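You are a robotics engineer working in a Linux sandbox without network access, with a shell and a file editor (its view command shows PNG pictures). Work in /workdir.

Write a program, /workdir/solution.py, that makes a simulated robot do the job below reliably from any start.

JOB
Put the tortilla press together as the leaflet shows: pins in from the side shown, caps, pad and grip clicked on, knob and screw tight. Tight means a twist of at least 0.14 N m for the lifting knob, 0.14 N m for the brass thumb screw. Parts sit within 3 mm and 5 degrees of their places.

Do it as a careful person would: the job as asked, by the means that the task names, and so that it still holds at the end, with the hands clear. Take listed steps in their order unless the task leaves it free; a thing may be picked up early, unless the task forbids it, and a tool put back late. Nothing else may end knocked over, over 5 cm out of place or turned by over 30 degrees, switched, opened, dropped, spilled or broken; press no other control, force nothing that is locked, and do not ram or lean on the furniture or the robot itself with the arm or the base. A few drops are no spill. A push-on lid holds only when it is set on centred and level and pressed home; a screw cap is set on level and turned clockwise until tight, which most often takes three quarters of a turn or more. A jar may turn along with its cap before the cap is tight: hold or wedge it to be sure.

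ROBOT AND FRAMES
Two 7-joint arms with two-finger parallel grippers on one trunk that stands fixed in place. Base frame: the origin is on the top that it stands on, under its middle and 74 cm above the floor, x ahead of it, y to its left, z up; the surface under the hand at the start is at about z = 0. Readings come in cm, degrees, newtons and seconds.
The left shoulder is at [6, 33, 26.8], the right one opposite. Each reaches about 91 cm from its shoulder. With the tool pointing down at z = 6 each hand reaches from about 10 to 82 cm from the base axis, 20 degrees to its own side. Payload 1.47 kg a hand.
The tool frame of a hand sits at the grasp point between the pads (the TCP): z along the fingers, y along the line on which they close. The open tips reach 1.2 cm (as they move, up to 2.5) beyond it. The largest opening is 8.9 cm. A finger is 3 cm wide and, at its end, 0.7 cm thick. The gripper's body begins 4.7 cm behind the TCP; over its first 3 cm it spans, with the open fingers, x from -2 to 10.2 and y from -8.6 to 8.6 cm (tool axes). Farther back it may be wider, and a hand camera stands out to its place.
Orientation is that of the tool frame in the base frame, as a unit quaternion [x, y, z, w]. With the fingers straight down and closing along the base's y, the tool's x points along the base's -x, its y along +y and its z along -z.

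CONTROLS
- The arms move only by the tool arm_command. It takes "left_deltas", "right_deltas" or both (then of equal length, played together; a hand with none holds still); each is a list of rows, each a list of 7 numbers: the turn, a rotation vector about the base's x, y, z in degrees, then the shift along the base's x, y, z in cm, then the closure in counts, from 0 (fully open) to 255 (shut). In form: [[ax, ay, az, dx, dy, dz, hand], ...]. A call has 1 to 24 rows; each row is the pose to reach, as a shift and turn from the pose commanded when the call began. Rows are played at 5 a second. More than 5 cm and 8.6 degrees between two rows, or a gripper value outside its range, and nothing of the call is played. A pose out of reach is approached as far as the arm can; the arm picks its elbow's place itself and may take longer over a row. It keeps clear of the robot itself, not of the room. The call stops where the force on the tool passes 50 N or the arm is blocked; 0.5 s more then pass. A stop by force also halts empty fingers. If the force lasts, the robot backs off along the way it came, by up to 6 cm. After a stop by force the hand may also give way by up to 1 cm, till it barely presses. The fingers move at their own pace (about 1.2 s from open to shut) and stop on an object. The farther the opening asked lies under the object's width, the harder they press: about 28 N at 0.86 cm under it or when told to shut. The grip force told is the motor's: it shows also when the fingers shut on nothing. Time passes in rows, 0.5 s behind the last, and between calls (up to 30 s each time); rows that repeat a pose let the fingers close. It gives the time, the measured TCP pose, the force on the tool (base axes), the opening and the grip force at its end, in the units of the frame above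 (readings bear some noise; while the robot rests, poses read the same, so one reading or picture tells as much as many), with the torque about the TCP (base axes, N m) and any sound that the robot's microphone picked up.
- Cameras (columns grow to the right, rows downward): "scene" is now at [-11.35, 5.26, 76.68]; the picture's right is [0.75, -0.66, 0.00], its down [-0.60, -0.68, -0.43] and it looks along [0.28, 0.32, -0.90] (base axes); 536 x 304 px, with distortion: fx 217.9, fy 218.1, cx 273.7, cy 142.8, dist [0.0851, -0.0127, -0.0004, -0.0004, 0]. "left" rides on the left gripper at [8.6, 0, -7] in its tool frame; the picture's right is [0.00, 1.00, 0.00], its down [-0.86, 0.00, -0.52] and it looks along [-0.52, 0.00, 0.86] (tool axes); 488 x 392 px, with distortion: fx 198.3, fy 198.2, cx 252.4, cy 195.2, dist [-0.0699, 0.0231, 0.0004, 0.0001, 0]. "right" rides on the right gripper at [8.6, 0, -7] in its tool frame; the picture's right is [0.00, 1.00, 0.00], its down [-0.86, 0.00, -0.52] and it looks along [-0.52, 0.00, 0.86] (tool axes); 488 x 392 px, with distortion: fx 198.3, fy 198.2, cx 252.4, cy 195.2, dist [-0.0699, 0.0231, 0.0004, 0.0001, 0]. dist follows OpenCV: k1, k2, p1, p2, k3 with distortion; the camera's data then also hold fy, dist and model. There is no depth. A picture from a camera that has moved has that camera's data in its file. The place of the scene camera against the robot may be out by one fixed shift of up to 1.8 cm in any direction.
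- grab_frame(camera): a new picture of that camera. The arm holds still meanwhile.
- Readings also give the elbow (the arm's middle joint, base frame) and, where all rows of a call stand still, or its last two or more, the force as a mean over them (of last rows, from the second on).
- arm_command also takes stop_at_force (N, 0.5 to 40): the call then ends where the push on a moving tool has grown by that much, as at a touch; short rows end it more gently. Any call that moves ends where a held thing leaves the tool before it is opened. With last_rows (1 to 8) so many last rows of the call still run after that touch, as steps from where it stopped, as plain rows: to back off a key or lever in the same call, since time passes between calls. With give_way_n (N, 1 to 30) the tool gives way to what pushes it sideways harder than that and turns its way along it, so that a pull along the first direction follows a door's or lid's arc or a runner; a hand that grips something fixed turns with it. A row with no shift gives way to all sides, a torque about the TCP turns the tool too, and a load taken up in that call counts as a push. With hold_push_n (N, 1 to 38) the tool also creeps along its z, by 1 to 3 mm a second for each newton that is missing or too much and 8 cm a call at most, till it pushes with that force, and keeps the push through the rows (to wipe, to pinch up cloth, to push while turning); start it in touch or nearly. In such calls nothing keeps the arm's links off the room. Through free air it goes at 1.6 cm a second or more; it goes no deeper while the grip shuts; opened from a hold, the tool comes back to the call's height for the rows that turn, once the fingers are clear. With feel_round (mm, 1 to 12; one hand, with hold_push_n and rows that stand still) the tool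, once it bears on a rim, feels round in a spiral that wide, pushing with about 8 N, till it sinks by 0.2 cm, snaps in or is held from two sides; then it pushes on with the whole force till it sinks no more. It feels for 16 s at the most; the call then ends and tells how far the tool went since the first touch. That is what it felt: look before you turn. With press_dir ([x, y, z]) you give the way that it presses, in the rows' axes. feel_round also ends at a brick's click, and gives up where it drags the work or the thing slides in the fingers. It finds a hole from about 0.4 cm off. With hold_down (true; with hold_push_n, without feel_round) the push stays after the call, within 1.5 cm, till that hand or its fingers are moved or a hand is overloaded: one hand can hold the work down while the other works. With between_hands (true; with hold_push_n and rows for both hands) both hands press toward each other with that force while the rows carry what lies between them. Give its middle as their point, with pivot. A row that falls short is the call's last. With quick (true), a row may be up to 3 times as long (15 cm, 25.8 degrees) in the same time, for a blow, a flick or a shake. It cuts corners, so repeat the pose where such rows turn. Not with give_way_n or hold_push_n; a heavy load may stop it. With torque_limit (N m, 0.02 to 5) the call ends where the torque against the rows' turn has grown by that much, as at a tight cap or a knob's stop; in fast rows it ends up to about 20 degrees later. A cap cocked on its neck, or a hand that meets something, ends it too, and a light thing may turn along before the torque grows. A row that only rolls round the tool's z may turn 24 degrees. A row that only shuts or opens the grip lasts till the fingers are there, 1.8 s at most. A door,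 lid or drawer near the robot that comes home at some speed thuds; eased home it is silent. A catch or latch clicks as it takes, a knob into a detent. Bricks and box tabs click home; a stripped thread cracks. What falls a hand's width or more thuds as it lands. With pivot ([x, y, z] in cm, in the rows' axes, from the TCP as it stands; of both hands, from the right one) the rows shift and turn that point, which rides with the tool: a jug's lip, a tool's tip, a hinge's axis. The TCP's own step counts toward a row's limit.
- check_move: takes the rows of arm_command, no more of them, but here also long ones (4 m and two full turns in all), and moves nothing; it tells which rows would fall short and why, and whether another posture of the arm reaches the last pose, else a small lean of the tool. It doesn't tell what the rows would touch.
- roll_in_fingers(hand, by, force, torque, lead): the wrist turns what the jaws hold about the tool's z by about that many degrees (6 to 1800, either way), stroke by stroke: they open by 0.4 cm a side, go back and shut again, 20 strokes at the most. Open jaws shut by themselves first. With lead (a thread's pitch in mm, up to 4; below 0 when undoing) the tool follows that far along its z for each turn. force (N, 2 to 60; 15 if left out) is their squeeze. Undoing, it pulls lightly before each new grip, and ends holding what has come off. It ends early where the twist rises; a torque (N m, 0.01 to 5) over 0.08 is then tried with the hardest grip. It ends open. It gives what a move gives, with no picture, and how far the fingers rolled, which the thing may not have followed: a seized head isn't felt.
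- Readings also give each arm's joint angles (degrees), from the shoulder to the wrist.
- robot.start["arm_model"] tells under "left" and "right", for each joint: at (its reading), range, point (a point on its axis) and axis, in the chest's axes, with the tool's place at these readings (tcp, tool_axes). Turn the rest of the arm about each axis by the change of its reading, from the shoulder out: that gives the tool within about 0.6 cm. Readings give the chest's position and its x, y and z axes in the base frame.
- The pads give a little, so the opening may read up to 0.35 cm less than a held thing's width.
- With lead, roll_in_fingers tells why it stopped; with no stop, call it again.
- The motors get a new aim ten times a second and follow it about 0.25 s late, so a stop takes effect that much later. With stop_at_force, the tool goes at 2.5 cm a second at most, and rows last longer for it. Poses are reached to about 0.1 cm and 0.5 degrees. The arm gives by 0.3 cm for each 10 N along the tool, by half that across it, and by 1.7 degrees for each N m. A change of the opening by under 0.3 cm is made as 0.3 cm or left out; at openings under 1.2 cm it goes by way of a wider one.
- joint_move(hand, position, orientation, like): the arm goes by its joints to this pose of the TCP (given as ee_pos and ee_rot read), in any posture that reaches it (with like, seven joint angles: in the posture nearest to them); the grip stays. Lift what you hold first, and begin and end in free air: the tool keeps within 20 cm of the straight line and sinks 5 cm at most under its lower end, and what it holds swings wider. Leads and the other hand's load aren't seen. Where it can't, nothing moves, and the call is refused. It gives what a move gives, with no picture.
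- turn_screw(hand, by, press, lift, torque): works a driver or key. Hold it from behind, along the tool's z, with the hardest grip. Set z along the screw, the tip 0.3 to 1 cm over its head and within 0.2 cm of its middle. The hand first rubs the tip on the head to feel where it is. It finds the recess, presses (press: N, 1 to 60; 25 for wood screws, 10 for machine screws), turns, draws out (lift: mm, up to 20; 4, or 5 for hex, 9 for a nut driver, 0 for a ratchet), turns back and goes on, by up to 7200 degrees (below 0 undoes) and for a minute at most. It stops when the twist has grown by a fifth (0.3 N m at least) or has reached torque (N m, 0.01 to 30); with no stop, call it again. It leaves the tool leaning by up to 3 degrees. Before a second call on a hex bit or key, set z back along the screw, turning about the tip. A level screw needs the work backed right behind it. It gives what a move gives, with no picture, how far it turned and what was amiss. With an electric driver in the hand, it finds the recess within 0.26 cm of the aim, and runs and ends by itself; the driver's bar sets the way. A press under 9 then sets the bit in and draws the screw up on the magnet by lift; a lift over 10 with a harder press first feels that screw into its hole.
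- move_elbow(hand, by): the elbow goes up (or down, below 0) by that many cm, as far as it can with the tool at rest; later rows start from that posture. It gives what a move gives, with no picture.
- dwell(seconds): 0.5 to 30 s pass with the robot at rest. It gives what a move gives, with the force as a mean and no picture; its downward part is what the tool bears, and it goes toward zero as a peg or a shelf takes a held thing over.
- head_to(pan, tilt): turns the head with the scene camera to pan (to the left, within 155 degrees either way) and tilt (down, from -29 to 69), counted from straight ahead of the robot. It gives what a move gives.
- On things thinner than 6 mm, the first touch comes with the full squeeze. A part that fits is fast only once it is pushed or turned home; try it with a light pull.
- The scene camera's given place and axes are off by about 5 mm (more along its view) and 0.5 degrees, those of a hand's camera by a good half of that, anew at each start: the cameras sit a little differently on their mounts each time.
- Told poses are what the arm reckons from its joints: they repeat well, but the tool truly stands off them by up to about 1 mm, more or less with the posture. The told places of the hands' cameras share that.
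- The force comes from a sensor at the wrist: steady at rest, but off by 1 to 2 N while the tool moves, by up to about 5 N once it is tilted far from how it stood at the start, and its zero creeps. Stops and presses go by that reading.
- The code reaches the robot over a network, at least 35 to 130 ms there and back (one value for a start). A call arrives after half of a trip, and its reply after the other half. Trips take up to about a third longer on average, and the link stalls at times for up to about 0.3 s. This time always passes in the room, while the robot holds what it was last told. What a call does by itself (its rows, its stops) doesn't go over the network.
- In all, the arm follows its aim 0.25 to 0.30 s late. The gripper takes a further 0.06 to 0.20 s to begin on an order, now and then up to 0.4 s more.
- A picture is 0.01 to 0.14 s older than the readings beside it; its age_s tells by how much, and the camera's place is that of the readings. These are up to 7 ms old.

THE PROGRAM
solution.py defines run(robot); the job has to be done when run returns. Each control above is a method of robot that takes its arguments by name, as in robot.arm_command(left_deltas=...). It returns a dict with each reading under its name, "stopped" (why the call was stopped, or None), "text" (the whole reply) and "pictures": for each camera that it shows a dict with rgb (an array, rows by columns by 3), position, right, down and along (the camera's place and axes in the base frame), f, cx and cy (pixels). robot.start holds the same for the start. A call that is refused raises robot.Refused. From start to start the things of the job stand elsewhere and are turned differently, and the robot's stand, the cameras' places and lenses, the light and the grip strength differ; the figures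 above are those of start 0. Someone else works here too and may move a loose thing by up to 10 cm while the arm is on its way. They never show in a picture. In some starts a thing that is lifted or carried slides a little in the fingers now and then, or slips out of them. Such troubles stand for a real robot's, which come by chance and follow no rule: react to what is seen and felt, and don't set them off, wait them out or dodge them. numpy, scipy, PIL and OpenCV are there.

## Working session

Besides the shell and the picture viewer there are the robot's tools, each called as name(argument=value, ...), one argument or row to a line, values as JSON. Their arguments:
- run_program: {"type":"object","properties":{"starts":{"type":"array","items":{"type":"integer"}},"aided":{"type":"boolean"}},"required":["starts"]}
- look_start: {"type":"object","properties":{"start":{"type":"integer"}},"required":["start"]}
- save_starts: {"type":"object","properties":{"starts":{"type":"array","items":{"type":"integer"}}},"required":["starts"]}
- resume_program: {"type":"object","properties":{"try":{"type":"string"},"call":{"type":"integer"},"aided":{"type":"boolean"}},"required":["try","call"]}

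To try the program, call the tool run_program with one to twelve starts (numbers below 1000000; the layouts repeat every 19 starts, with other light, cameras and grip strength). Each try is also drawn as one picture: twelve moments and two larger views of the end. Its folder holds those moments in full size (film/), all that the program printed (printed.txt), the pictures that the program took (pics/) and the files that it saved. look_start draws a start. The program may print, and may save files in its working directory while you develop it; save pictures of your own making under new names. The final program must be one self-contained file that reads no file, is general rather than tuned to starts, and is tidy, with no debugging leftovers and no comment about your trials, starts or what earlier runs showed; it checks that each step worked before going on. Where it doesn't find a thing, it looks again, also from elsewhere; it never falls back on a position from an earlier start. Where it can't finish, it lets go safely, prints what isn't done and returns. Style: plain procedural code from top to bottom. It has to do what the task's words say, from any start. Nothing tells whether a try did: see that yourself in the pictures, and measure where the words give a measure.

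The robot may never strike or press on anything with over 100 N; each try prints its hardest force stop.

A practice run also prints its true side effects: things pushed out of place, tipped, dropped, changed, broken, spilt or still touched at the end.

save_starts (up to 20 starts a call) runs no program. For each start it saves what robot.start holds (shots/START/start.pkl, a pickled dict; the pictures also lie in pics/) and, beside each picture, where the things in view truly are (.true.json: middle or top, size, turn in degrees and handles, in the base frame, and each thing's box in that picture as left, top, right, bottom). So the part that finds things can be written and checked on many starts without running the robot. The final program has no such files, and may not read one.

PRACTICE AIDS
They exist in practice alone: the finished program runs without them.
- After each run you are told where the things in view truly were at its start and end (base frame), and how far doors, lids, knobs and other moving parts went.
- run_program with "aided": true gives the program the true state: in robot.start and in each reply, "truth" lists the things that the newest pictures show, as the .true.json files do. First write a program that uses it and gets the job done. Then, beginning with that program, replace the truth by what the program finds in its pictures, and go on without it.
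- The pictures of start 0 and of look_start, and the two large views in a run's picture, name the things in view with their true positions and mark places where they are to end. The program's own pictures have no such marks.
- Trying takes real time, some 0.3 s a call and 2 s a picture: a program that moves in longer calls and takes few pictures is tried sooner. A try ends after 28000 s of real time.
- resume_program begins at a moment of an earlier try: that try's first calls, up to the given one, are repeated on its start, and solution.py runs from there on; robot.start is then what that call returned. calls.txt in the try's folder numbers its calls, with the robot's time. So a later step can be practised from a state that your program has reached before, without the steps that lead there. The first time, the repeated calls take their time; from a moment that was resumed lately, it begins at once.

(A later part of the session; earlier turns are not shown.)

run_program(
  starts=[95,96,97,98,99,100,101,102,103,104,105,106],
)

```text
start 95: the program ran to its end; ended at 1211 s after 517 calls; force stops 0; side effects: none; picture: runs/047_start95/film.png
truly, at the start (base frame, cm): press base middle [36.5, 37.1, 2.4], turned -92.0 degrees; press liner middle [38.5, 62.0, 1.2], turned -91.0 degrees; top plate middle [8.0, 56.4, 1.6], turned -99.0 degrees; press lever middle [25.1, 22.0, 3.3], turned -96.0 degrees; hinge pin middle [14.0, 13.7, 2.1], turned 174.0 degrees; hinge pin middle [19.0, 13.2, 2.1], turned 174.0 degrees; pin cap middle [13.4, 6.6, 1.6], turned 174.0 degrees; pin cap middle [18.4, 6.1, 1.6], turned 174.0 degrees; lever pad middle [51.8, 4.6, 0.7], turned -106.0 degrees; lifting knob middle [46.7, 9.8, 1.5], turned -9.0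 degrees; brass thumb screw middle [23.5, 9.2, 2.1], turned 122.0 degrees; lever grip middle [31.4, 14.6, 1.9], turned -96.0 degrees; sausage slice middle [42.0, -2.7, 1.5], turned -82.0 degrees; cheese cube middle [42.0, -8.7, 1.7], turned -82.0 degrees; sausage slice middle [35.5, -2.7, 1.5], turned -90.0 degrees; cheese cube middle [35.5, -8.7, 1.7], turned -90.0 degrees
truly, at the end (base frame, cm): press base middle [36.2, 37.1, 2.4], turned -91.0 degrees; press liner middle [36.2, 35.5, 3.4], turned -91.0 degrees; top plate middle [37.6, 37.1, 4.0], turned -92.0 degrees; press lever middle [35.7, 37.2, 4.9], turned -91.0 degrees; hinge pin middle [26.5, 37.7, 3.5], turned 179.0 degrees; pin cap middle [26.4, 33.4, 3.6], turned 179.0 degrees; lever pad middle [36.1, 37.2, 5.4], turned -67.0 degrees; lifting knob middle [34.1, 42.2, 5.2], turned -162.0 degrees; brass thumb screw middle [33.8, 32.2, 4.8], turned -167.0 degrees; lever grip middle [43.0, 37.0, 6.8], turned -91.0 degrees; skewer leaflet middle [63.4, -27.0, 13.3], turned -90.0 degrees; skewer stand middle [37.5, -27.0, 1.5], turned -90.0 degrees; narrow tasting plate middle [39.0, -46.2, 0.4], turned -90.0 degrees; steel pick middle [22.3, -31.0, 5.8], turned -90.0 degrees; steel pick middle [22.3, -27.0, 5.8], turned -90.0 degrees; steel pick middle [22.3, -23.0, 5.8], turned -90.0 degrees
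back cap: the back cap is not where it was
grip: the grip has slipped out of the fingers
The press is put together.

start 96: the program ran to its end; ended at 1072 s after 448 calls; force stops 0; side effects: none; picture: runs/047_start96/film.png
truly, at the start (base frame, cm): press base middle [30.2, 26.7, 2.4], turned -85.0 degrees; press liner middle [40.4, 49.4, 1.2], turned -92.0 degrees; top plate middle [19.5, 47.5, 1.6], turned 9.0 degrees; press lever middle [28.8, 10.9, 3.3], turned -93.0 degrees; hinge pin middle [18.1, 2.2, 2.1], turned 177.0 degrees; hinge pin middle [23.1, 1.9, 2.1], turned 177.0 degrees; pin cap middle [17.7, -4.9, 1.6], turned 177.0 degrees; pin cap middle [22.7, -5.2, 1.6], turned 177.0 degrees; lever pad middle [47.5, 19.0, 0.7], turned -90.0 degrees; lifting knob middle [48.2, -0.8, 1.5], turned 64.0 degrees; brass thumb screw middle [28.3, -4.5, 2.1], turned 139.0 degrees; lever grip middle [35.3, 3.8, 1.9], turned -93.0 degrees; sausage slice middle [42.0, -12.7, 1.5], turned -82.0 degrees; sausage slice middle [35.5, -12.7, 1.5], turned -90.0 degrees; parts board middle [29.6, 3.3, 2.6], turned -93.0 degrees; sausage slice middle [29.0, -12.7, 1.5], turned -98.0 degrees
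truly, at the end (base frame, cm): press base middle [33.7, 26.6, 2.4], turned -93.0 degrees; press liner middle [33.6, 24.9, 3.4], turned -93.0 degrees; top plate middle [35.2, 26.6, 4.0], turned -93.0 degrees; press lever middle [33.3, 26.6, 4.9], turned -93.0 degrees; hinge pin middle [24.1, 27.5, 3.5], turned 177.0 degrees; pin cap middle [23.9, 23.2, 3.6], turned 177.0 degrees; lever pad middle [33.7, 26.6, 5.4], turned -140.0 degrees; lifting knob middle [31.7, 31.8, 5.2], turned 127.0 degrees; brass thumb screw middle [31.2, 21.8, 4.8], turned -94.0 degrees; lever grip middle [40.5, 26.2, 6.8], turned -93.0 degrees; skewer leaflet middle [63.4, -37.0, 13.3], turned -90.0 degrees; skewer stand middle [37.5, -37.0, 1.5], turned -90.0 degrees; cheese cube middle [42.0, -18.7, 1.7], turned -82.0 degrees; steel pick middle [22.3, -37.0, 5.8], turned -90.0 degrees; steel pick middle [22.3, -33.0, 5.8], turned -90.0 degrees; steel pick middle [22.3, -41.0, 5.8], turned -90.0 degrees
The press is put together.

start 97: the program ran to its end; ended at 1108 s after 443 calls; force stops 0; side effects: none; picture: runs/047_start97/film.png
truly, at the start (base frame, cm): press base middle [27.3, 28.8, 2.4], turned 102.0 degrees; press liner middle [39.7, 51.9, 1.2], turned -97.0 degrees; top plate middle [15.4, 52.4, 1.6], turned 141.0 degrees; press lever middle [36.3, 12.0, 3.3], turned -89.0 degrees; hinge pin middle [26.2, 2.6, 2.1], turned -179.0 degrees; hinge pin middle [31.2, 2.6, 2.1], turned -179.0 degrees; pin cap middle [26.4, -4.5, 1.6], turned -179.0 degrees; pin cap middle [31.4, -4.4, 1.6], turned -179.0 degrees; lever pad middle [52.4, -10.4, 0.7], turned 86.0 degrees; lifting knob middle [19.1, 8.4, 1.5], turned 16.0 degrees; brass thumb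 screw middle [45.0, 28.5, 1.3], turned -1.0 degrees; lever grip middle [43.3, 5.5, 1.9], turned -89.0 degrees; parts board middle [37.6, 4.6, 2.6], turned -89.0 degrees; sausage slice middle [42.0, -12.7, 1.5], turned -82.0 degrees; sausage slice middle [35.5, -12.7, 1.5], turned -90.0 degrees; rubber pad middle [21.9, 47.9, 0.1], turned -80.0 degrees
truly, at the end (base frame, cm): press base middle [35.2, 37.1, 2.4], turned 118.0 degrees; press liner middle [34.4, 38.3, 3.4], turned 119.0 degrees; top plate middle [33.9, 36.4, 4.0], turned 118.0 degrees; press lever middle [35.6, 37.3, 4.9], turned 117.0 degrees; hinge pin middle [43.9, 41.2, 3.5], turned 28.0 degrees; hinge pin middle [26.8, 32.3, 3.5], turned -152.0 degrees; pin cap middle [41.9, 45.0, 3.5], turned 28.0 degrees; pin cap middle [24.9, 36.0, 3.5], turned -152.0 degrees; lever pad middle [35.2, 37.1, 5.4], turned 107.0 degrees; lifting knob middle [39.5, 33.6, 5.2], turned 102.0 degrees; brass thumb screw middle [34.8, 42.5, 4.8], turned 67.0 degrees; lever grip middle [29.1, 33.9, 6.8], turned 117.0 degrees; skewer leaflet middle [63.4, -37.0, 13.3], turned -90.0 degrees; skewer stand middle [37.5, -37.0, 1.5], turned -90.0 degrees; cheese cube middle [42.0, -18.7, 1.7], turned -82.0 degrees; steel pick middle [22.3, -37.0, 5.8], turned -90.0 degrees
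The press is put together.

start 98: the program ran to its end; ended at 1138 s after 485 calls; force stops 0; side effects: none; picture: runs/047_start98/film.png
truly, at the start (base frame, cm): press base middle [31.9, 35.1, 2.4], turned -92.0 degrees; press liner middle [36.9, 62.3, 1.2], turned -12.0 degrees; top plate middle [8.8, 59.1, 1.6], turned 180.0 degrees; press lever middle [35.2, 21.0, 3.3], turned -93.0 degrees; hinge pin middle [24.6, 12.1, 2.1], turned 178.0 degrees; hinge pin middle [29.6, 11.9, 2.1], turned 178.0 degrees; pin cap middle [24.4, 5.0, 1.6], turned 177.0 degrees; pin cap middle [29.4, 4.8, 1.6], turned 177.0 degrees; lever pad middle [13.6, 4.2, 0.7], turned -77.0 degrees; lifting knob middle [48.3, 28.8, 1.5], turned 11.0 degrees; brass thumb screw middle [16.2, 12.5, 1.3], turned 133.0 degrees; lever grip middle [41.8, 14.0, 1.9], turned -93.0 degrees; sausage slice middle [42.0, -2.7, 1.5], turned -82.0 degrees; cheese cube middle [42.0, -8.7, 1.7], turned -82.0 degrees; sausage slice middle [35.5, -2.7, 1.5], turned -90.0 degrees; press leaflet middle [63.4, 37.5, 13.3], turned -90.0 degrees
truly, at the end (base frame, cm): press base middle [31.8, 35.1, 2.4], turned -91.0 degrees; press liner middle [31.8, 33.5, 3.4], turned -91.0 degrees; top plate middle [33.2, 35.1, 4.0], turned -91.0 degrees; press lever middle [31.4, 35.1, 4.9], turned -91.0 degrees; hinge pin middle [22.2, 35.7, 3.5], turned 179.0 degrees; pin cap middle [22.1, 31.5, 3.6], turned 179.0 degrees; pin cap middle [41.3, 31.1, 3.6], turned 179.0 degrees; lever pad middle [31.8, 35.1, 5.4], turned 5.0 degrees; lifting knob middle [29.6, 40.1, 5.2], turned -49.0 degrees; brass thumb screw middle [29.5, 30.1, 4.8], turned 152.0 degrees; lever grip middle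 [38.7, 35.0, 6.8], turned -91.0 degrees; skewer leaflet middle [63.4, -27.0, 13.3], turned -90.0 degrees; skewer stand middle [37.5, -27.0, 1.5], turned -90.0 degrees; narrow tasting plate middle [39.0, -46.2, 0.4], turned -90.0 degrees; steel pick middle [22.3, -31.0, 5.8], turned -90.0 degrees; steel pick middle [22.3, -27.0, 5.8], turned -90.0 degrees
knob: the knob is not where it was
knob: the knob has slipped out of the fingers
The press is put together.

start 99: the program ran to its end; ended at 1126 s after 465 calls; force stops 1, the hardest at 50 N; side effects: none; picture: runs/047_start99/film.png
truly, at the start (base frame, cm): press base middle [37.0, 27.6, 2.4], turned 74.0 degrees; press liner middle [45.0, 50.4, 1.2], turned 90.0 degrees; top plate middle [23.3, 52.1, 1.6], turned 134.0 degrees; press lever middle [31.7, 11.8, 3.3], turned -92.0 degrees; hinge pin middle [21.2, 2.9, 2.1], turned 178.0 degrees; hinge pin middle [26.2, 2.7, 2.1], turned 178.0 degrees; pin cap middle [21.0, -4.2, 1.6], turned 178.0 degrees; pin cap middle [26.0, -4.4, 1.6], turned 178.0 degrees; lever pad middle [36.4, -4.2, 1.5], turned -50.0 degrees; lifting knob middle [12.1, 0.8, 1.5], turned -12.0 degrees; brass thumb screw middle [51.4, -8.2, 1.3], turned -174.0 degrees; lever grip middle [38.4, 4.9, 1.9], turned -92.0 degrees; sausage slice middle [42.0, -12.7, 1.5], turned -82.0 degrees; parts board middle [32.7, 4.3, 2.6], turned -92.0 degrees; sausage slice middle [35.5, -12.7, 1.5], turned -90.0 degrees; rubber pad middle [25.1, 48.8, 0.1], turned -87.0 degrees
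truly, at the end (base frame, cm): press base middle [38.7, 27.5, 2.4], turned 80.0 degrees; press liner middle [39.1, 29.0, 3.4], turned 80.0 degrees; top plate middle [37.3, 27.7, 4.0], turned 79.0 degrees; press lever middle [39.2, 27.4, 4.9], turned 80.0 degrees; hinge pin middle [48.1, 25.4, 3.5], turned -10.0 degrees; hinge pin middle [29.2, 28.8, 3.5], turned 169.0 degrees; pin cap middle [48.9, 29.6, 3.6], turned -10.0 degrees; lever pad middle [38.8, 27.5, 5.4], turned -112.0 degrees; lifting knob middle [40.0, 22.1, 5.2], turned 23.0 degrees; brass thumb screw middle [41.9, 32.0, 4.8], turned -152.0 degrees; lever grip middle [32.0, 28.6, 6.8], turned 80.0 degrees; skewer leaflet middle [63.4, -37.0, 13.3], turned -90.0 degrees; skewer stand middle [37.5, -37.0, 1.5], turned -90.0 degrees; cheese cube middle [42.0, -18.7, 1.7], turned -82.0 degrees; steel pick middle [22.3, -33.0, 5.8], turned -90.0 degrees; steel pick middle [22.3, -37.0, 5.8], turned -90.0 degrees
pad: the pad has slipped out of the fingers
The press is put together.

start 100: the program ran to its end; ended at 1008 s after 412 calls; force stops 0; side effects: none; picture: runs/047_start100/film.png
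truly, at the start (base frame, cm): press base middle [35.5, 47.5, 2.4], turned 180.0 degrees; press liner middle [43.0, 73.4, 1.2], turned -90.0 degrees; top plate middle [10.6, 63.7, 1.6], turned -65.0 degrees; press lever middle [34.6, 30.4, 3.3], turned -87.0 degrees; hinge pin middle [24.9, 20.6, 2.1], turned -177.0 degrees; hinge pin middle [29.9, 20.8, 2.1], turned -177.0 degrees; pin cap middle [25.4, 13.5, 1.6], turned -177.0 degrees; pin cap middle [30.4, 13.8, 1.6], turned -177.0 degrees; lever pad middle [22.7, 44.9, 0.7], turned 9.0 degrees; lifting knob middle [35.8, 18.8, 2.3], turned 94.0 degrees; brass thumb screw middle [52.0, 16.9, 1.3], turned -136.0 degrees; lever grip middle [41.9, 24.2, 1.9], turned -87.0 degrees; cheese cube middle [42.0, 1.3, 1.7], turned -82.0 degrees; sausage slice middle [42.0, 7.3, 1.5], turned -82.0 degrees; cheese cube middle [35.5, 1.3, 1.7], turned -90.0 degrees; sausage slice middle [35.5, 7.3, 1.5], turned -90.0 degrees
truly, at the end (base frame, cm): press base middle [35.5, 47.5, 2.4], turned 180.0 degrees; press liner middle [34.0, 47.5, 3.4], turned 180.0 degrees; top plate middle [35.5, 46.0, 4.0], turned -179.0 degrees; press lever middle [35.5, 47.9, 4.9], turned 180.0 degrees; hinge pin middle [36.0, 57.1, 3.5], turned 90.0 degrees; hinge pin middle [35.9, 37.9, 3.5], turned 90.0 degrees; pin cap middle [31.7, 57.1, 3.6], turned -105.0 degrees; lever pad middle [35.4, 47.5, 5.4], turned 12.0 degrees; lifting knob middle [40.4, 49.8, 5.2], turned -179.0 degrees; brass thumb screw middle [30.4, 49.6, 4.8], turned -66.0 degrees; lever grip middle [35.5, 40.6, 6.8], turned 180.0 degrees; narrow tasting plate middle [39.0, -36.2, 0.4], turned -90.0 degrees; skewer leaflet middle [63.4, -17.0, 13.3], turned -90.0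 degrees; skewer stand middle [37.5, -17.0, 1.5], turned -90.0 degrees; steel pick middle [22.3, -21.0, 5.8], turned -90.0 degrees; ranch pot middle [21.5, -34.0, 2.0], turned -90.0 degrees
The press is put together.

start 101: the program ran to its end; ended at 1126 s after 484 calls; force stops 0; side effects: none; picture: runs/047_start101/film.png
truly, at the start (base frame, cm): press base middle [34.6, 30.3, 2.4], turned -93.0 degrees; press liner middle [41.2, 53.5, 1.2], turned 20.0 degrees; top plate middle [13.1, 52.6, 1.6], turned -100.0 degrees; press lever middle [35.3, 11.7, 3.3], turned -88.0 degrees; hinge pin middle [25.4, 2.0, 2.1], turned -178.0 degrees; hinge pin middle [30.4, 2.2, 2.1], turned -178.0 degrees; pin cap middle [25.7, -5.1, 1.6], turned -178.0 degrees; pin cap middle [30.7, -4.9, 1.6], turned -178.0 degrees; lever pad middle [49.3, 18.1, 0.7], turned 160.0 degrees; lifting knob middle [13.1, 10.5, 1.5], turned -124.0 degrees; brass thumb screw middle [34.8, 3.8, 2.1], turned -4.0 degrees; lever grip middle [42.5, 5.2, 1.9], turned -88.0 degrees; parts board middle [36.8, 4.2, 2.6], turned -88.0 degrees; rubber pad middle [21.3, 50.0, 0.1], turned -86.0 degrees; sausage slice middle [42.0, -12.7, 1.5], turned -82.0 degrees; sausage slice middle [35.5, -12.7, 1.5], turned -90.0 degrees
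truly, at the end (base frame, cm): press base middle [34.6, 30.3, 2.4], turned -94.0 degrees; press liner middle [34.5, 28.8, 3.4], turned -94.0 degrees; top plate middle [36.0, 30.2, 4.0], turned -94.0 degrees; press lever middle [34.1, 30.2, 4.9], turned -94.0 degrees; hinge pin middle [25.0, 31.3, 3.5], turned 177.0 degrees; pin cap middle [24.7, 27.1, 3.6], turned 177.0 degrees; lever pad middle [34.5, 30.4, 5.4], turned 102.0 degrees; lifting knob middle [32.7, 35.5, 5.2], turned -19.0 degrees; brass thumb screw middle [32.0, 25.5, 4.8], turned 25.0 degrees; lever grip middle [41.4, 29.8, 6.8], turned -94.0 degrees; skewer leaflet middle [63.4, -37.0, 13.3], turned -90.0 degrees; skewer stand middle [37.5, -37.0, 1.5], turned -90.0 degrees; cheese cube middle [42.0, -18.7, 1.7], turned -82.0 degrees; steel pick middle [22.3, -33.0, 5.8], turned -90.0 degrees; steel pick middle [22.3, -37.0, 5.8], turned -90.0 degrees; steel pick middle [22.3, -41.0, 5.8], turned -90.0 degrees
The press is put together.

start 102: the program ran to its end; ended at 1215 s after 504 calls; force stops 0; side effects: none; picture: runs/047_start102/film.png
truly, at the start (base frame, cm): press base middle [35.7, 35.3, 2.4], turned 87.0 degrees; press liner middle [30.6, 64.1, 1.3], turned -176.0 degrees; top plate middle [11.0, 57.2, 1.6], turned -92.0 degrees; press lever middle [32.7, 21.5, 3.3], turned -90.0 degrees; hinge pin middle [22.6, 12.2, 2.1], turned -180.0 degrees; hinge pin middle [27.6, 12.2, 2.1], turned -180.0 degrees; pin cap middle [22.6, 5.1, 1.6], turned 180.0 degrees; pin cap middle [27.6, 5.1, 1.6], turned 180.0 degrees; lever pad middle [54.0, 7.8, 0.7], turned 16.0 degrees; lifting knob middle [7.6, 12.0, 1.5], turned 177.0 degrees; brass thumb screw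 middle [17.0, 22.4, 1.3], turned -125.0 degrees; lever grip middle [39.7, 14.8, 1.9], turned -90.0 degrees; sausage slice middle [35.5, -2.7, 1.5], turned -90.0 degrees; sausage slice middle [42.0, -2.7, 1.5], turned -82.0 degrees; parts board middle [34.0, 14.0, 2.6], turned -90.0 degrees; sausage slice middle [29.0, -2.7, 1.5], turned -98.0 degrees
truly, at the end (base frame, cm): press base middle [37.1, 37.9, 2.4], turned 83.0 degrees; press liner middle [37.4, 39.5, 3.4], turned 83.0 degrees; top plate middle [35.7, 38.1, 4.0], turned 83.0 degrees; press lever middle [37.6, 38.0, 4.9], turned 83.0 degrees; hinge pin middle [46.6, 36.3, 3.5], turned 173.0 degrees; hinge pin middle [27.5, 38.7, 3.5], turned 173.0 degrees; pin cap middle [47.2, 40.5, 3.5], turned 173.0 degrees; lever pad middle [37.1, 37.9, 5.4], turned 56.0 degrees; lifting knob middle [38.7, 32.7, 5.2], turned 119.0 degrees; brass thumb screw middle [39.9, 42.6, 4.8], turned -32.0 degrees; lever grip middle [30.4, 38.9, 6.8], turned 83.0 degrees; skewer leaflet middle [63.4, -27.0, 13.3], turned -90.0 degrees; skewer stand middle [37.5, -27.0, 1.5], turned -90.0 degrees; narrow tasting plate middle [39.0, -46.2, 0.4], turned -90.0 degrees; steel pick middle [22.3, -31.0, 5.8], turned -90.0 degrees; steel pick middle [22.3, -23.0, 5.8], turned -90.0 degrees
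back cap: the back cap has not clicked
back cap: the back cap has not clicked
The press is put together.

start 103: the program ran to its end; ended at 1102 s after 453 calls; force stops 0; side effects: none; picture: runs/047_start103/film.png
truly, at the start (base frame, cm): press base middle [22.6, 17.1, 2.4], turned -108.0 degrees; press liner middle [44.6, 38.5, 1.2], turned -92.0 degrees; top plate middle [23.5, 40.9, 1.6], turned -66.0 degrees; press lever middle [32.7, 1.5, 3.3], turned -90.0 degrees; hinge pin middle [22.6, -7.8, 2.1], turned -180.0 degrees; hinge pin middle [27.6, -7.8, 2.1], turned -180.0 degrees; pin cap middle [22.6, -14.9, 1.6], turned 180.0 degrees; pin cap middle [27.6, -14.9, 1.6], turned 180.0 degrees; lever pad middle [41.2, 10.2, 0.7], turned -128.0 degrees; lifting knob middle [11.1, -0.4, 1.5], turned -50.0 degrees; brass thumb screw middle [17.3, -19.0, 1.3], turned 159.0 degrees; lever grip middle [39.7, -5.1, 1.9], turned -90.0 degrees; sausage slice middle [42.0, -22.7, 1.5], turned -82.0 degrees; sausage slice middle [35.5, -22.7, 1.5], turned -90.0 degrees; parts board middle [34.0, -6.0, 2.6], turned -90.0 degrees; cheese cube middle [42.0, -28.7, 1.7], turned -82.0 degrees
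truly, at the end (base frame, cm): press base middle [31.8, 21.4, 2.4], turned -103.0 degrees; press liner middle [31.4, 20.0, 3.4], turned -103.0 degrees; top plate middle [33.1, 21.1, 4.0], turned -104.0 degrees; press lever middle [31.3, 21.5, 4.9], turned -103.0 degrees; hinge pin middle [22.5, 24.0, 3.5], turned 167.0 degrees; hinge pin middle [41.2, 19.6, 3.6], turned 168.0 degrees; pin cap middle [21.5, 19.9, 3.6], turned 167.0 degrees; pin cap middle [40.2, 15.5, 3.6], turned 168.0 degrees; lever pad middle [31.7, 21.4, 5.4], turned -119.0 degrees; lifting knob middle [30.8, 26.8, 5.2], turned -94.0 degrees; brass thumb screw middle [28.3, 17.1, 4.8], turned -119.0 degrees; lever grip middle [38.4, 19.8, 6.8], turned -103.0 degrees; skewer leaflet middle [63.4, -47.0, 13.3], turned -90.0 degrees; cheese cube middle [42.0, -28.7, 1.7], turned -82.0 degrees; cheese cube middle [35.5, -28.7, 1.7], turned -90.0 degrees; sausage slice middle [42.0, -22.7, 1.5], turned -82.0 degrees
The press is put together.

start 104: the program ran to its end; ended at 1072 s after 440 calls; force stops 0; side effects: none; picture: runs/047_start104/film.png
truly, at the start (base frame, cm): press base middle [33.0, 10.8, 2.4], turned -94.0 degrees; press liner middle [41.4, 30.1, 1.2], turned -88.0 degrees; top plate middle [21.9, 32.3, 1.6], turned 8.0 degrees; press lever middle [32.7, -8.5, 3.3], turned -90.0 degrees; hinge pin middle [22.6, -17.8, 2.1], turned -180.0 degrees; hinge pin middle [27.6, -17.8, 2.1], turned -180.0 degrees; pin cap middle [22.6, -24.9, 1.6], turned 180.0 degrees; pin cap middle [27.6, -24.9, 1.6], turned 180.0 degrees; lever pad middle [40.1, -25.9, 1.5], turned -162.0 degrees; lifting knob middle [7.7, 6.2, 1.5], turned -138.0 degrees; brass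 thumb screw middle [37.5, -3.0, 1.3], turned 48.0 degrees; lever grip middle [39.7, -15.1, 1.9], turned -90.0 degrees; press leaflet middle [63.4, 7.5, 13.3], turned -90.0 degrees; parts board middle [34.0, -16.0, 2.6], turned -90.0 degrees; sausage slice middle [42.0, -32.7, 1.5], turned -82.0 degrees; sausage slice middle [35.5, -32.7, 1.5], turned -90.0 degrees
truly, at the end (base frame, cm): press base middle [31.7, 12.4, 2.4], turned -93.0 degrees; press liner middle [31.5, 11.0, 3.4], turned -94.0 degrees; top plate middle [33.2, 12.3, 4.0], turned -92.0 degrees; press lever middle [31.2, 12.3, 4.9], turned -93.0 degrees; hinge pin middle [22.1, 13.4, 3.5], turned 177.0 degrees; hinge pin middle [41.3, 12.3, 3.5], turned 177.0 degrees; pin cap middle [21.8, 9.1, 3.6], turned -6.0 degrees; pin cap middle [41.1, 8.0, 3.5], turned 177.0 degrees; lever pad middle [31.7, 12.3, 5.4], turned -161.0 degrees; lifting knob middle [29.7, 17.4, 5.2], turned -93.0 degrees; brass thumb screw middle [29.3, 7.4, 4.8], turned 54.0 degrees; lever grip middle [38.5, 11.9, 6.8], turned -93.0 degrees; cheese cube middle [42.0, -38.7, 1.7], turned -82.0 degrees; sausage slice middle [42.0, -32.7, 1.5], turned -82.0 degrees; cheese cube middle [35.5, -38.7, 1.7], turned -90.0 degrees; sausage slice middle [35.5, -32.7, 1.5], turned -90.0 degrees
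liner: the base has been moved
The press is put together.

start 105: the program ran to its end; ended at 1144 s after 495 calls; force stops 0; side effects: none; picture: runs/047_start105/film.png
truly, at the start (base frame, cm): press base middle [26.1, 24.6, 2.4], turned -92.0 degrees; press liner middle [43.0, 49.0, 1.2], turned -89.0 degrees; top plate middle [19.9, 48.9, 1.6], turned -162.0 degrees; press lever middle [32.7, 11.5, 3.3], turned -90.0 degrees; hinge pin middle [22.6, 2.2, 2.1], turned -180.0 degrees; hinge pin middle [27.6, 2.2, 2.1], turned -180.0 degrees; pin cap middle [22.6, -4.9, 1.6], turned 180.0 degrees; pin cap middle [27.6, -4.9, 1.6], turned 180.0 degrees; lever pad middle [17.9, 5.3, 0.7], turned -3.0 degrees; lifting knob middle [43.6, 24.9, 1.5], turned -126.0 degrees; brass thumb screw middle [51.4, -3.1, 1.3], turned 124.0 degrees; lever grip middle [39.7, 4.9, 1.9], turned -90.0 degrees; parts board middle [34.0, 4.0, 2.6], turned -90.0 degrees; sausage slice middle [42.0, -12.7, 1.5], turned -82.0 degrees; press leaflet middle [62.4, 26.5, 13.3], turned -90.0 degrees; sausage slice middle [35.5, -12.7, 1.5], turned -90.0 degrees
truly, at the end (base frame, cm): press base middle [32.8, 35.9, 2.4], turned -74.0 degrees; press liner middle [33.3, 34.2, 3.4], turned -73.0 degrees; top plate middle [34.2, 36.3, 4.0], turned -75.0 degrees; press lever middle [32.4, 35.6, 4.9], turned -74.0 degrees; hinge pin middle [23.5, 33.6, 3.5], turned -164.0 degrees; pin cap middle [24.6, 29.5, 3.6], turned -155.0 degrees; lever pad middle [32.7, 35.9, 5.4], turned 17.0 degrees; lifting knob middle [29.3, 40.1, 5.2], turned -71.0 degrees; brass thumb screw middle [31.9, 30.5, 4.8], turned 176.0 degrees; lever grip middle [39.4, 37.7, 6.8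], turned -74.0 degrees; skewer leaflet middle [63.4, -37.0, 13.3], turned -90.0 degrees; skewer stand middle [37.5, -37.0, 1.5], turned -90.0 degrees; cheese cube middle [42.0, -18.7, 1.7], turned -82.0 degrees; steel pick middle [22.3, -33.0, 5.8], turned -90.0 degrees; steel pick middle [22.3, -37.0, 5.8], turned -90.0 degrees; steel pick middle [22.3, -41.0, 5.8], turned -90.0 degrees
grip: the grip has slipped out of the fingers
The press is put together.

start 106: the program ran to its end; ended at 1149 s after 489 calls; force stops 0; side effects: none; picture: runs/047_start106/film.png
truly, at the start (base frame, cm): press base middle [25.5, 18.3, 2.4], turned -102.0 degrees; press liner middle [41.3, 41.6, 1.2], turned -66.0 degrees; top plate middle [20.8, 39.9, 1.6], turned 2.0 degrees; press lever middle [35.0, 2.5, 3.3], turned -85.0 degrees; hinge pin middle [25.7, -7.8, 2.1], turned -175.0 degrees; hinge pin middle [30.7, -7.3, 2.1], turned -175.0 degrees; pin cap middle [26.5, -14.8, 1.6], turned -175.0 degrees; pin cap middle [31.4, -14.3, 1.6], turned -175.0 degrees; lever pad middle [50.1, -3.9, 1.5], turned -179.0 degrees; lifting knob middle [20.2, -24.9, 1.5], turned 137.0 degrees; brass thumb screw middle [43.1, -17.4, 1.2], turned 11.0 degrees; lever grip middle [42.6, -3.5, 1.9], turned -85.0 degrees; sausage slice middle [42.0, -22.7, 1.5], turned -82.0 degrees; sausage slice middle [35.5, -22.7, 1.5], turned -90.0 degrees; cheese cube middle [42.0, -28.7, 1.7], turned -82.0 degrees; cheese cube middle [35.5, -28.7, 1.7], turned -90.0 degrees
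truly, at the end (base frame, cm): press base middle [31.8, 18.6, 2.4], turned -102.0 degrees; press liner middle [31.5, 17.1, 3.4], turned -102.0 degrees; top plate middle [33.2, 18.3, 4.0], turned -102.0 degrees; press lever middle [31.3, 18.6, 4.9], turned -102.0 degrees; hinge pin middle [22.4, 20.9, 3.5], turned 169.0 degrees; pin cap middle [21.5, 16.8, 3.6], turned 169.0 degrees; pin cap middle [40.4, 12.9, 3.5], turned 168.0 degrees; lever pad middle [31.7, 18.6, 5.4], turned 71.0 degrees; lifting knob middle [30.6, 23.9, 5.2], turned 101.0 degrees; brass thumb screw middle [28.5, 14.1, 4.8], turned 104.0 degrees; lever grip middle [38.4, 17.1, 6.8], turned -102.0 degrees; skewer leaflet middle [63.4, -47.0, 13.3], turned -90.0 degrees; cheese cube middle [42.0, -28.7, 1.7], turned -82.0 degrees; cheese cube middle [35.5, -28.7, 1.7], turned -90.0 degrees; sausage slice middle [42.0, -22.7, 1.5], turned -82.0 degrees; skewer stand middle [37.5, -47.0, 1.5], turned -90.0 degrees
pad: the pad is not on its seat
The press is put together.
```

View /workdir/runs/047_start95/film.png

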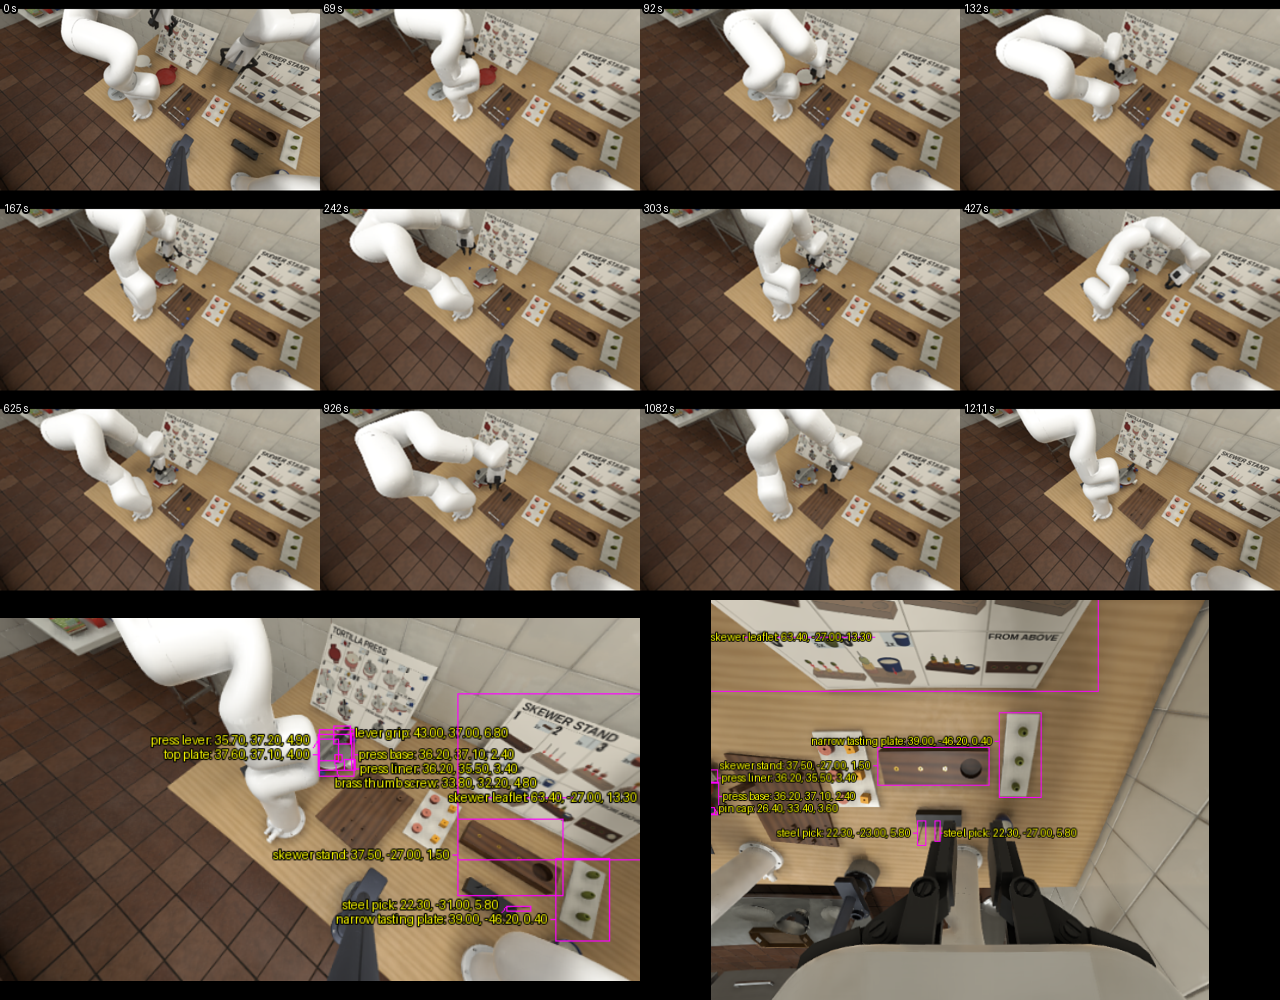

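```bash
cd /workdir && ls runs/047_start95 runs/047_start95/film && cat dev/t_end.py
```

```text
runs/047_start95:
calls.txt
film
film.png
pics
printed.txt
solution.py

runs/047_start95/film:
00_0s.png
01_69s.png
02_92s.png
03_132s.png
04_167s.png
05_242s.png
06_303s.png
07_427s.png
08_625s.png
09_926s.png
10_1082s.png
11_1211s.png
"""End state of logged runs in the press's axes, from the last truth of each part."""
import pickle,glob,sys,numpy as np
np.set_printoptions(precision=2,suppress=True,linewidth=200)
NOM={'press liner':(1.5,0),'top plate':(0,1.5),'lever pad':(0,0),'lifting knob':(-5,-2.2),'brass thumb screw':(5,-2.2),'press lever':(0,-0.4),'lever grip':(0,6.8)}
for r in sorted(sum([glob.glob('/workdir/runs/%s_*'%a) for a in sys.argv[1:]],[])):
    d=pickle.load(open(r+'/log.pkl','rb')); last={}; pins=[]
    for v in d['views'][-8:]:
        tr=v['state']['NOW'].get('truth') or []
        for t in tr: last[t['name']]=t
        if sum(t['name']=='hinge pin' for t in tr)==2: pins=[t for t in tr if t['name']=='hinge pin']
    b=last['press base']; yaw=np.radians(b['yaw']); c=np.array(b['centre'][:2])
    R=np.array([[np.cos(yaw),-np.sin(yaw)],[np.sin(yaw),np.cos(yaw)]])
    s=''
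    for n,p in NOM.items():
        if n in last:
            e=(np.array(last[n]['centre'][:2])-c)@R-p
            s+=' %s %5.2f %5.2f z%.1f'%(n.split()[-1][:4],*e,last[n]['centre'][2])+(' %+d'%((last[n]['yaw']-b['yaw']+180)%360-180) if n in('top plate','press lever','press liner') else '')
    print(r[-11:].replace('start',''),s,[round(float(((np.array(t['centre'][:2])-c)@R)[0]),2) for t in pins])
```

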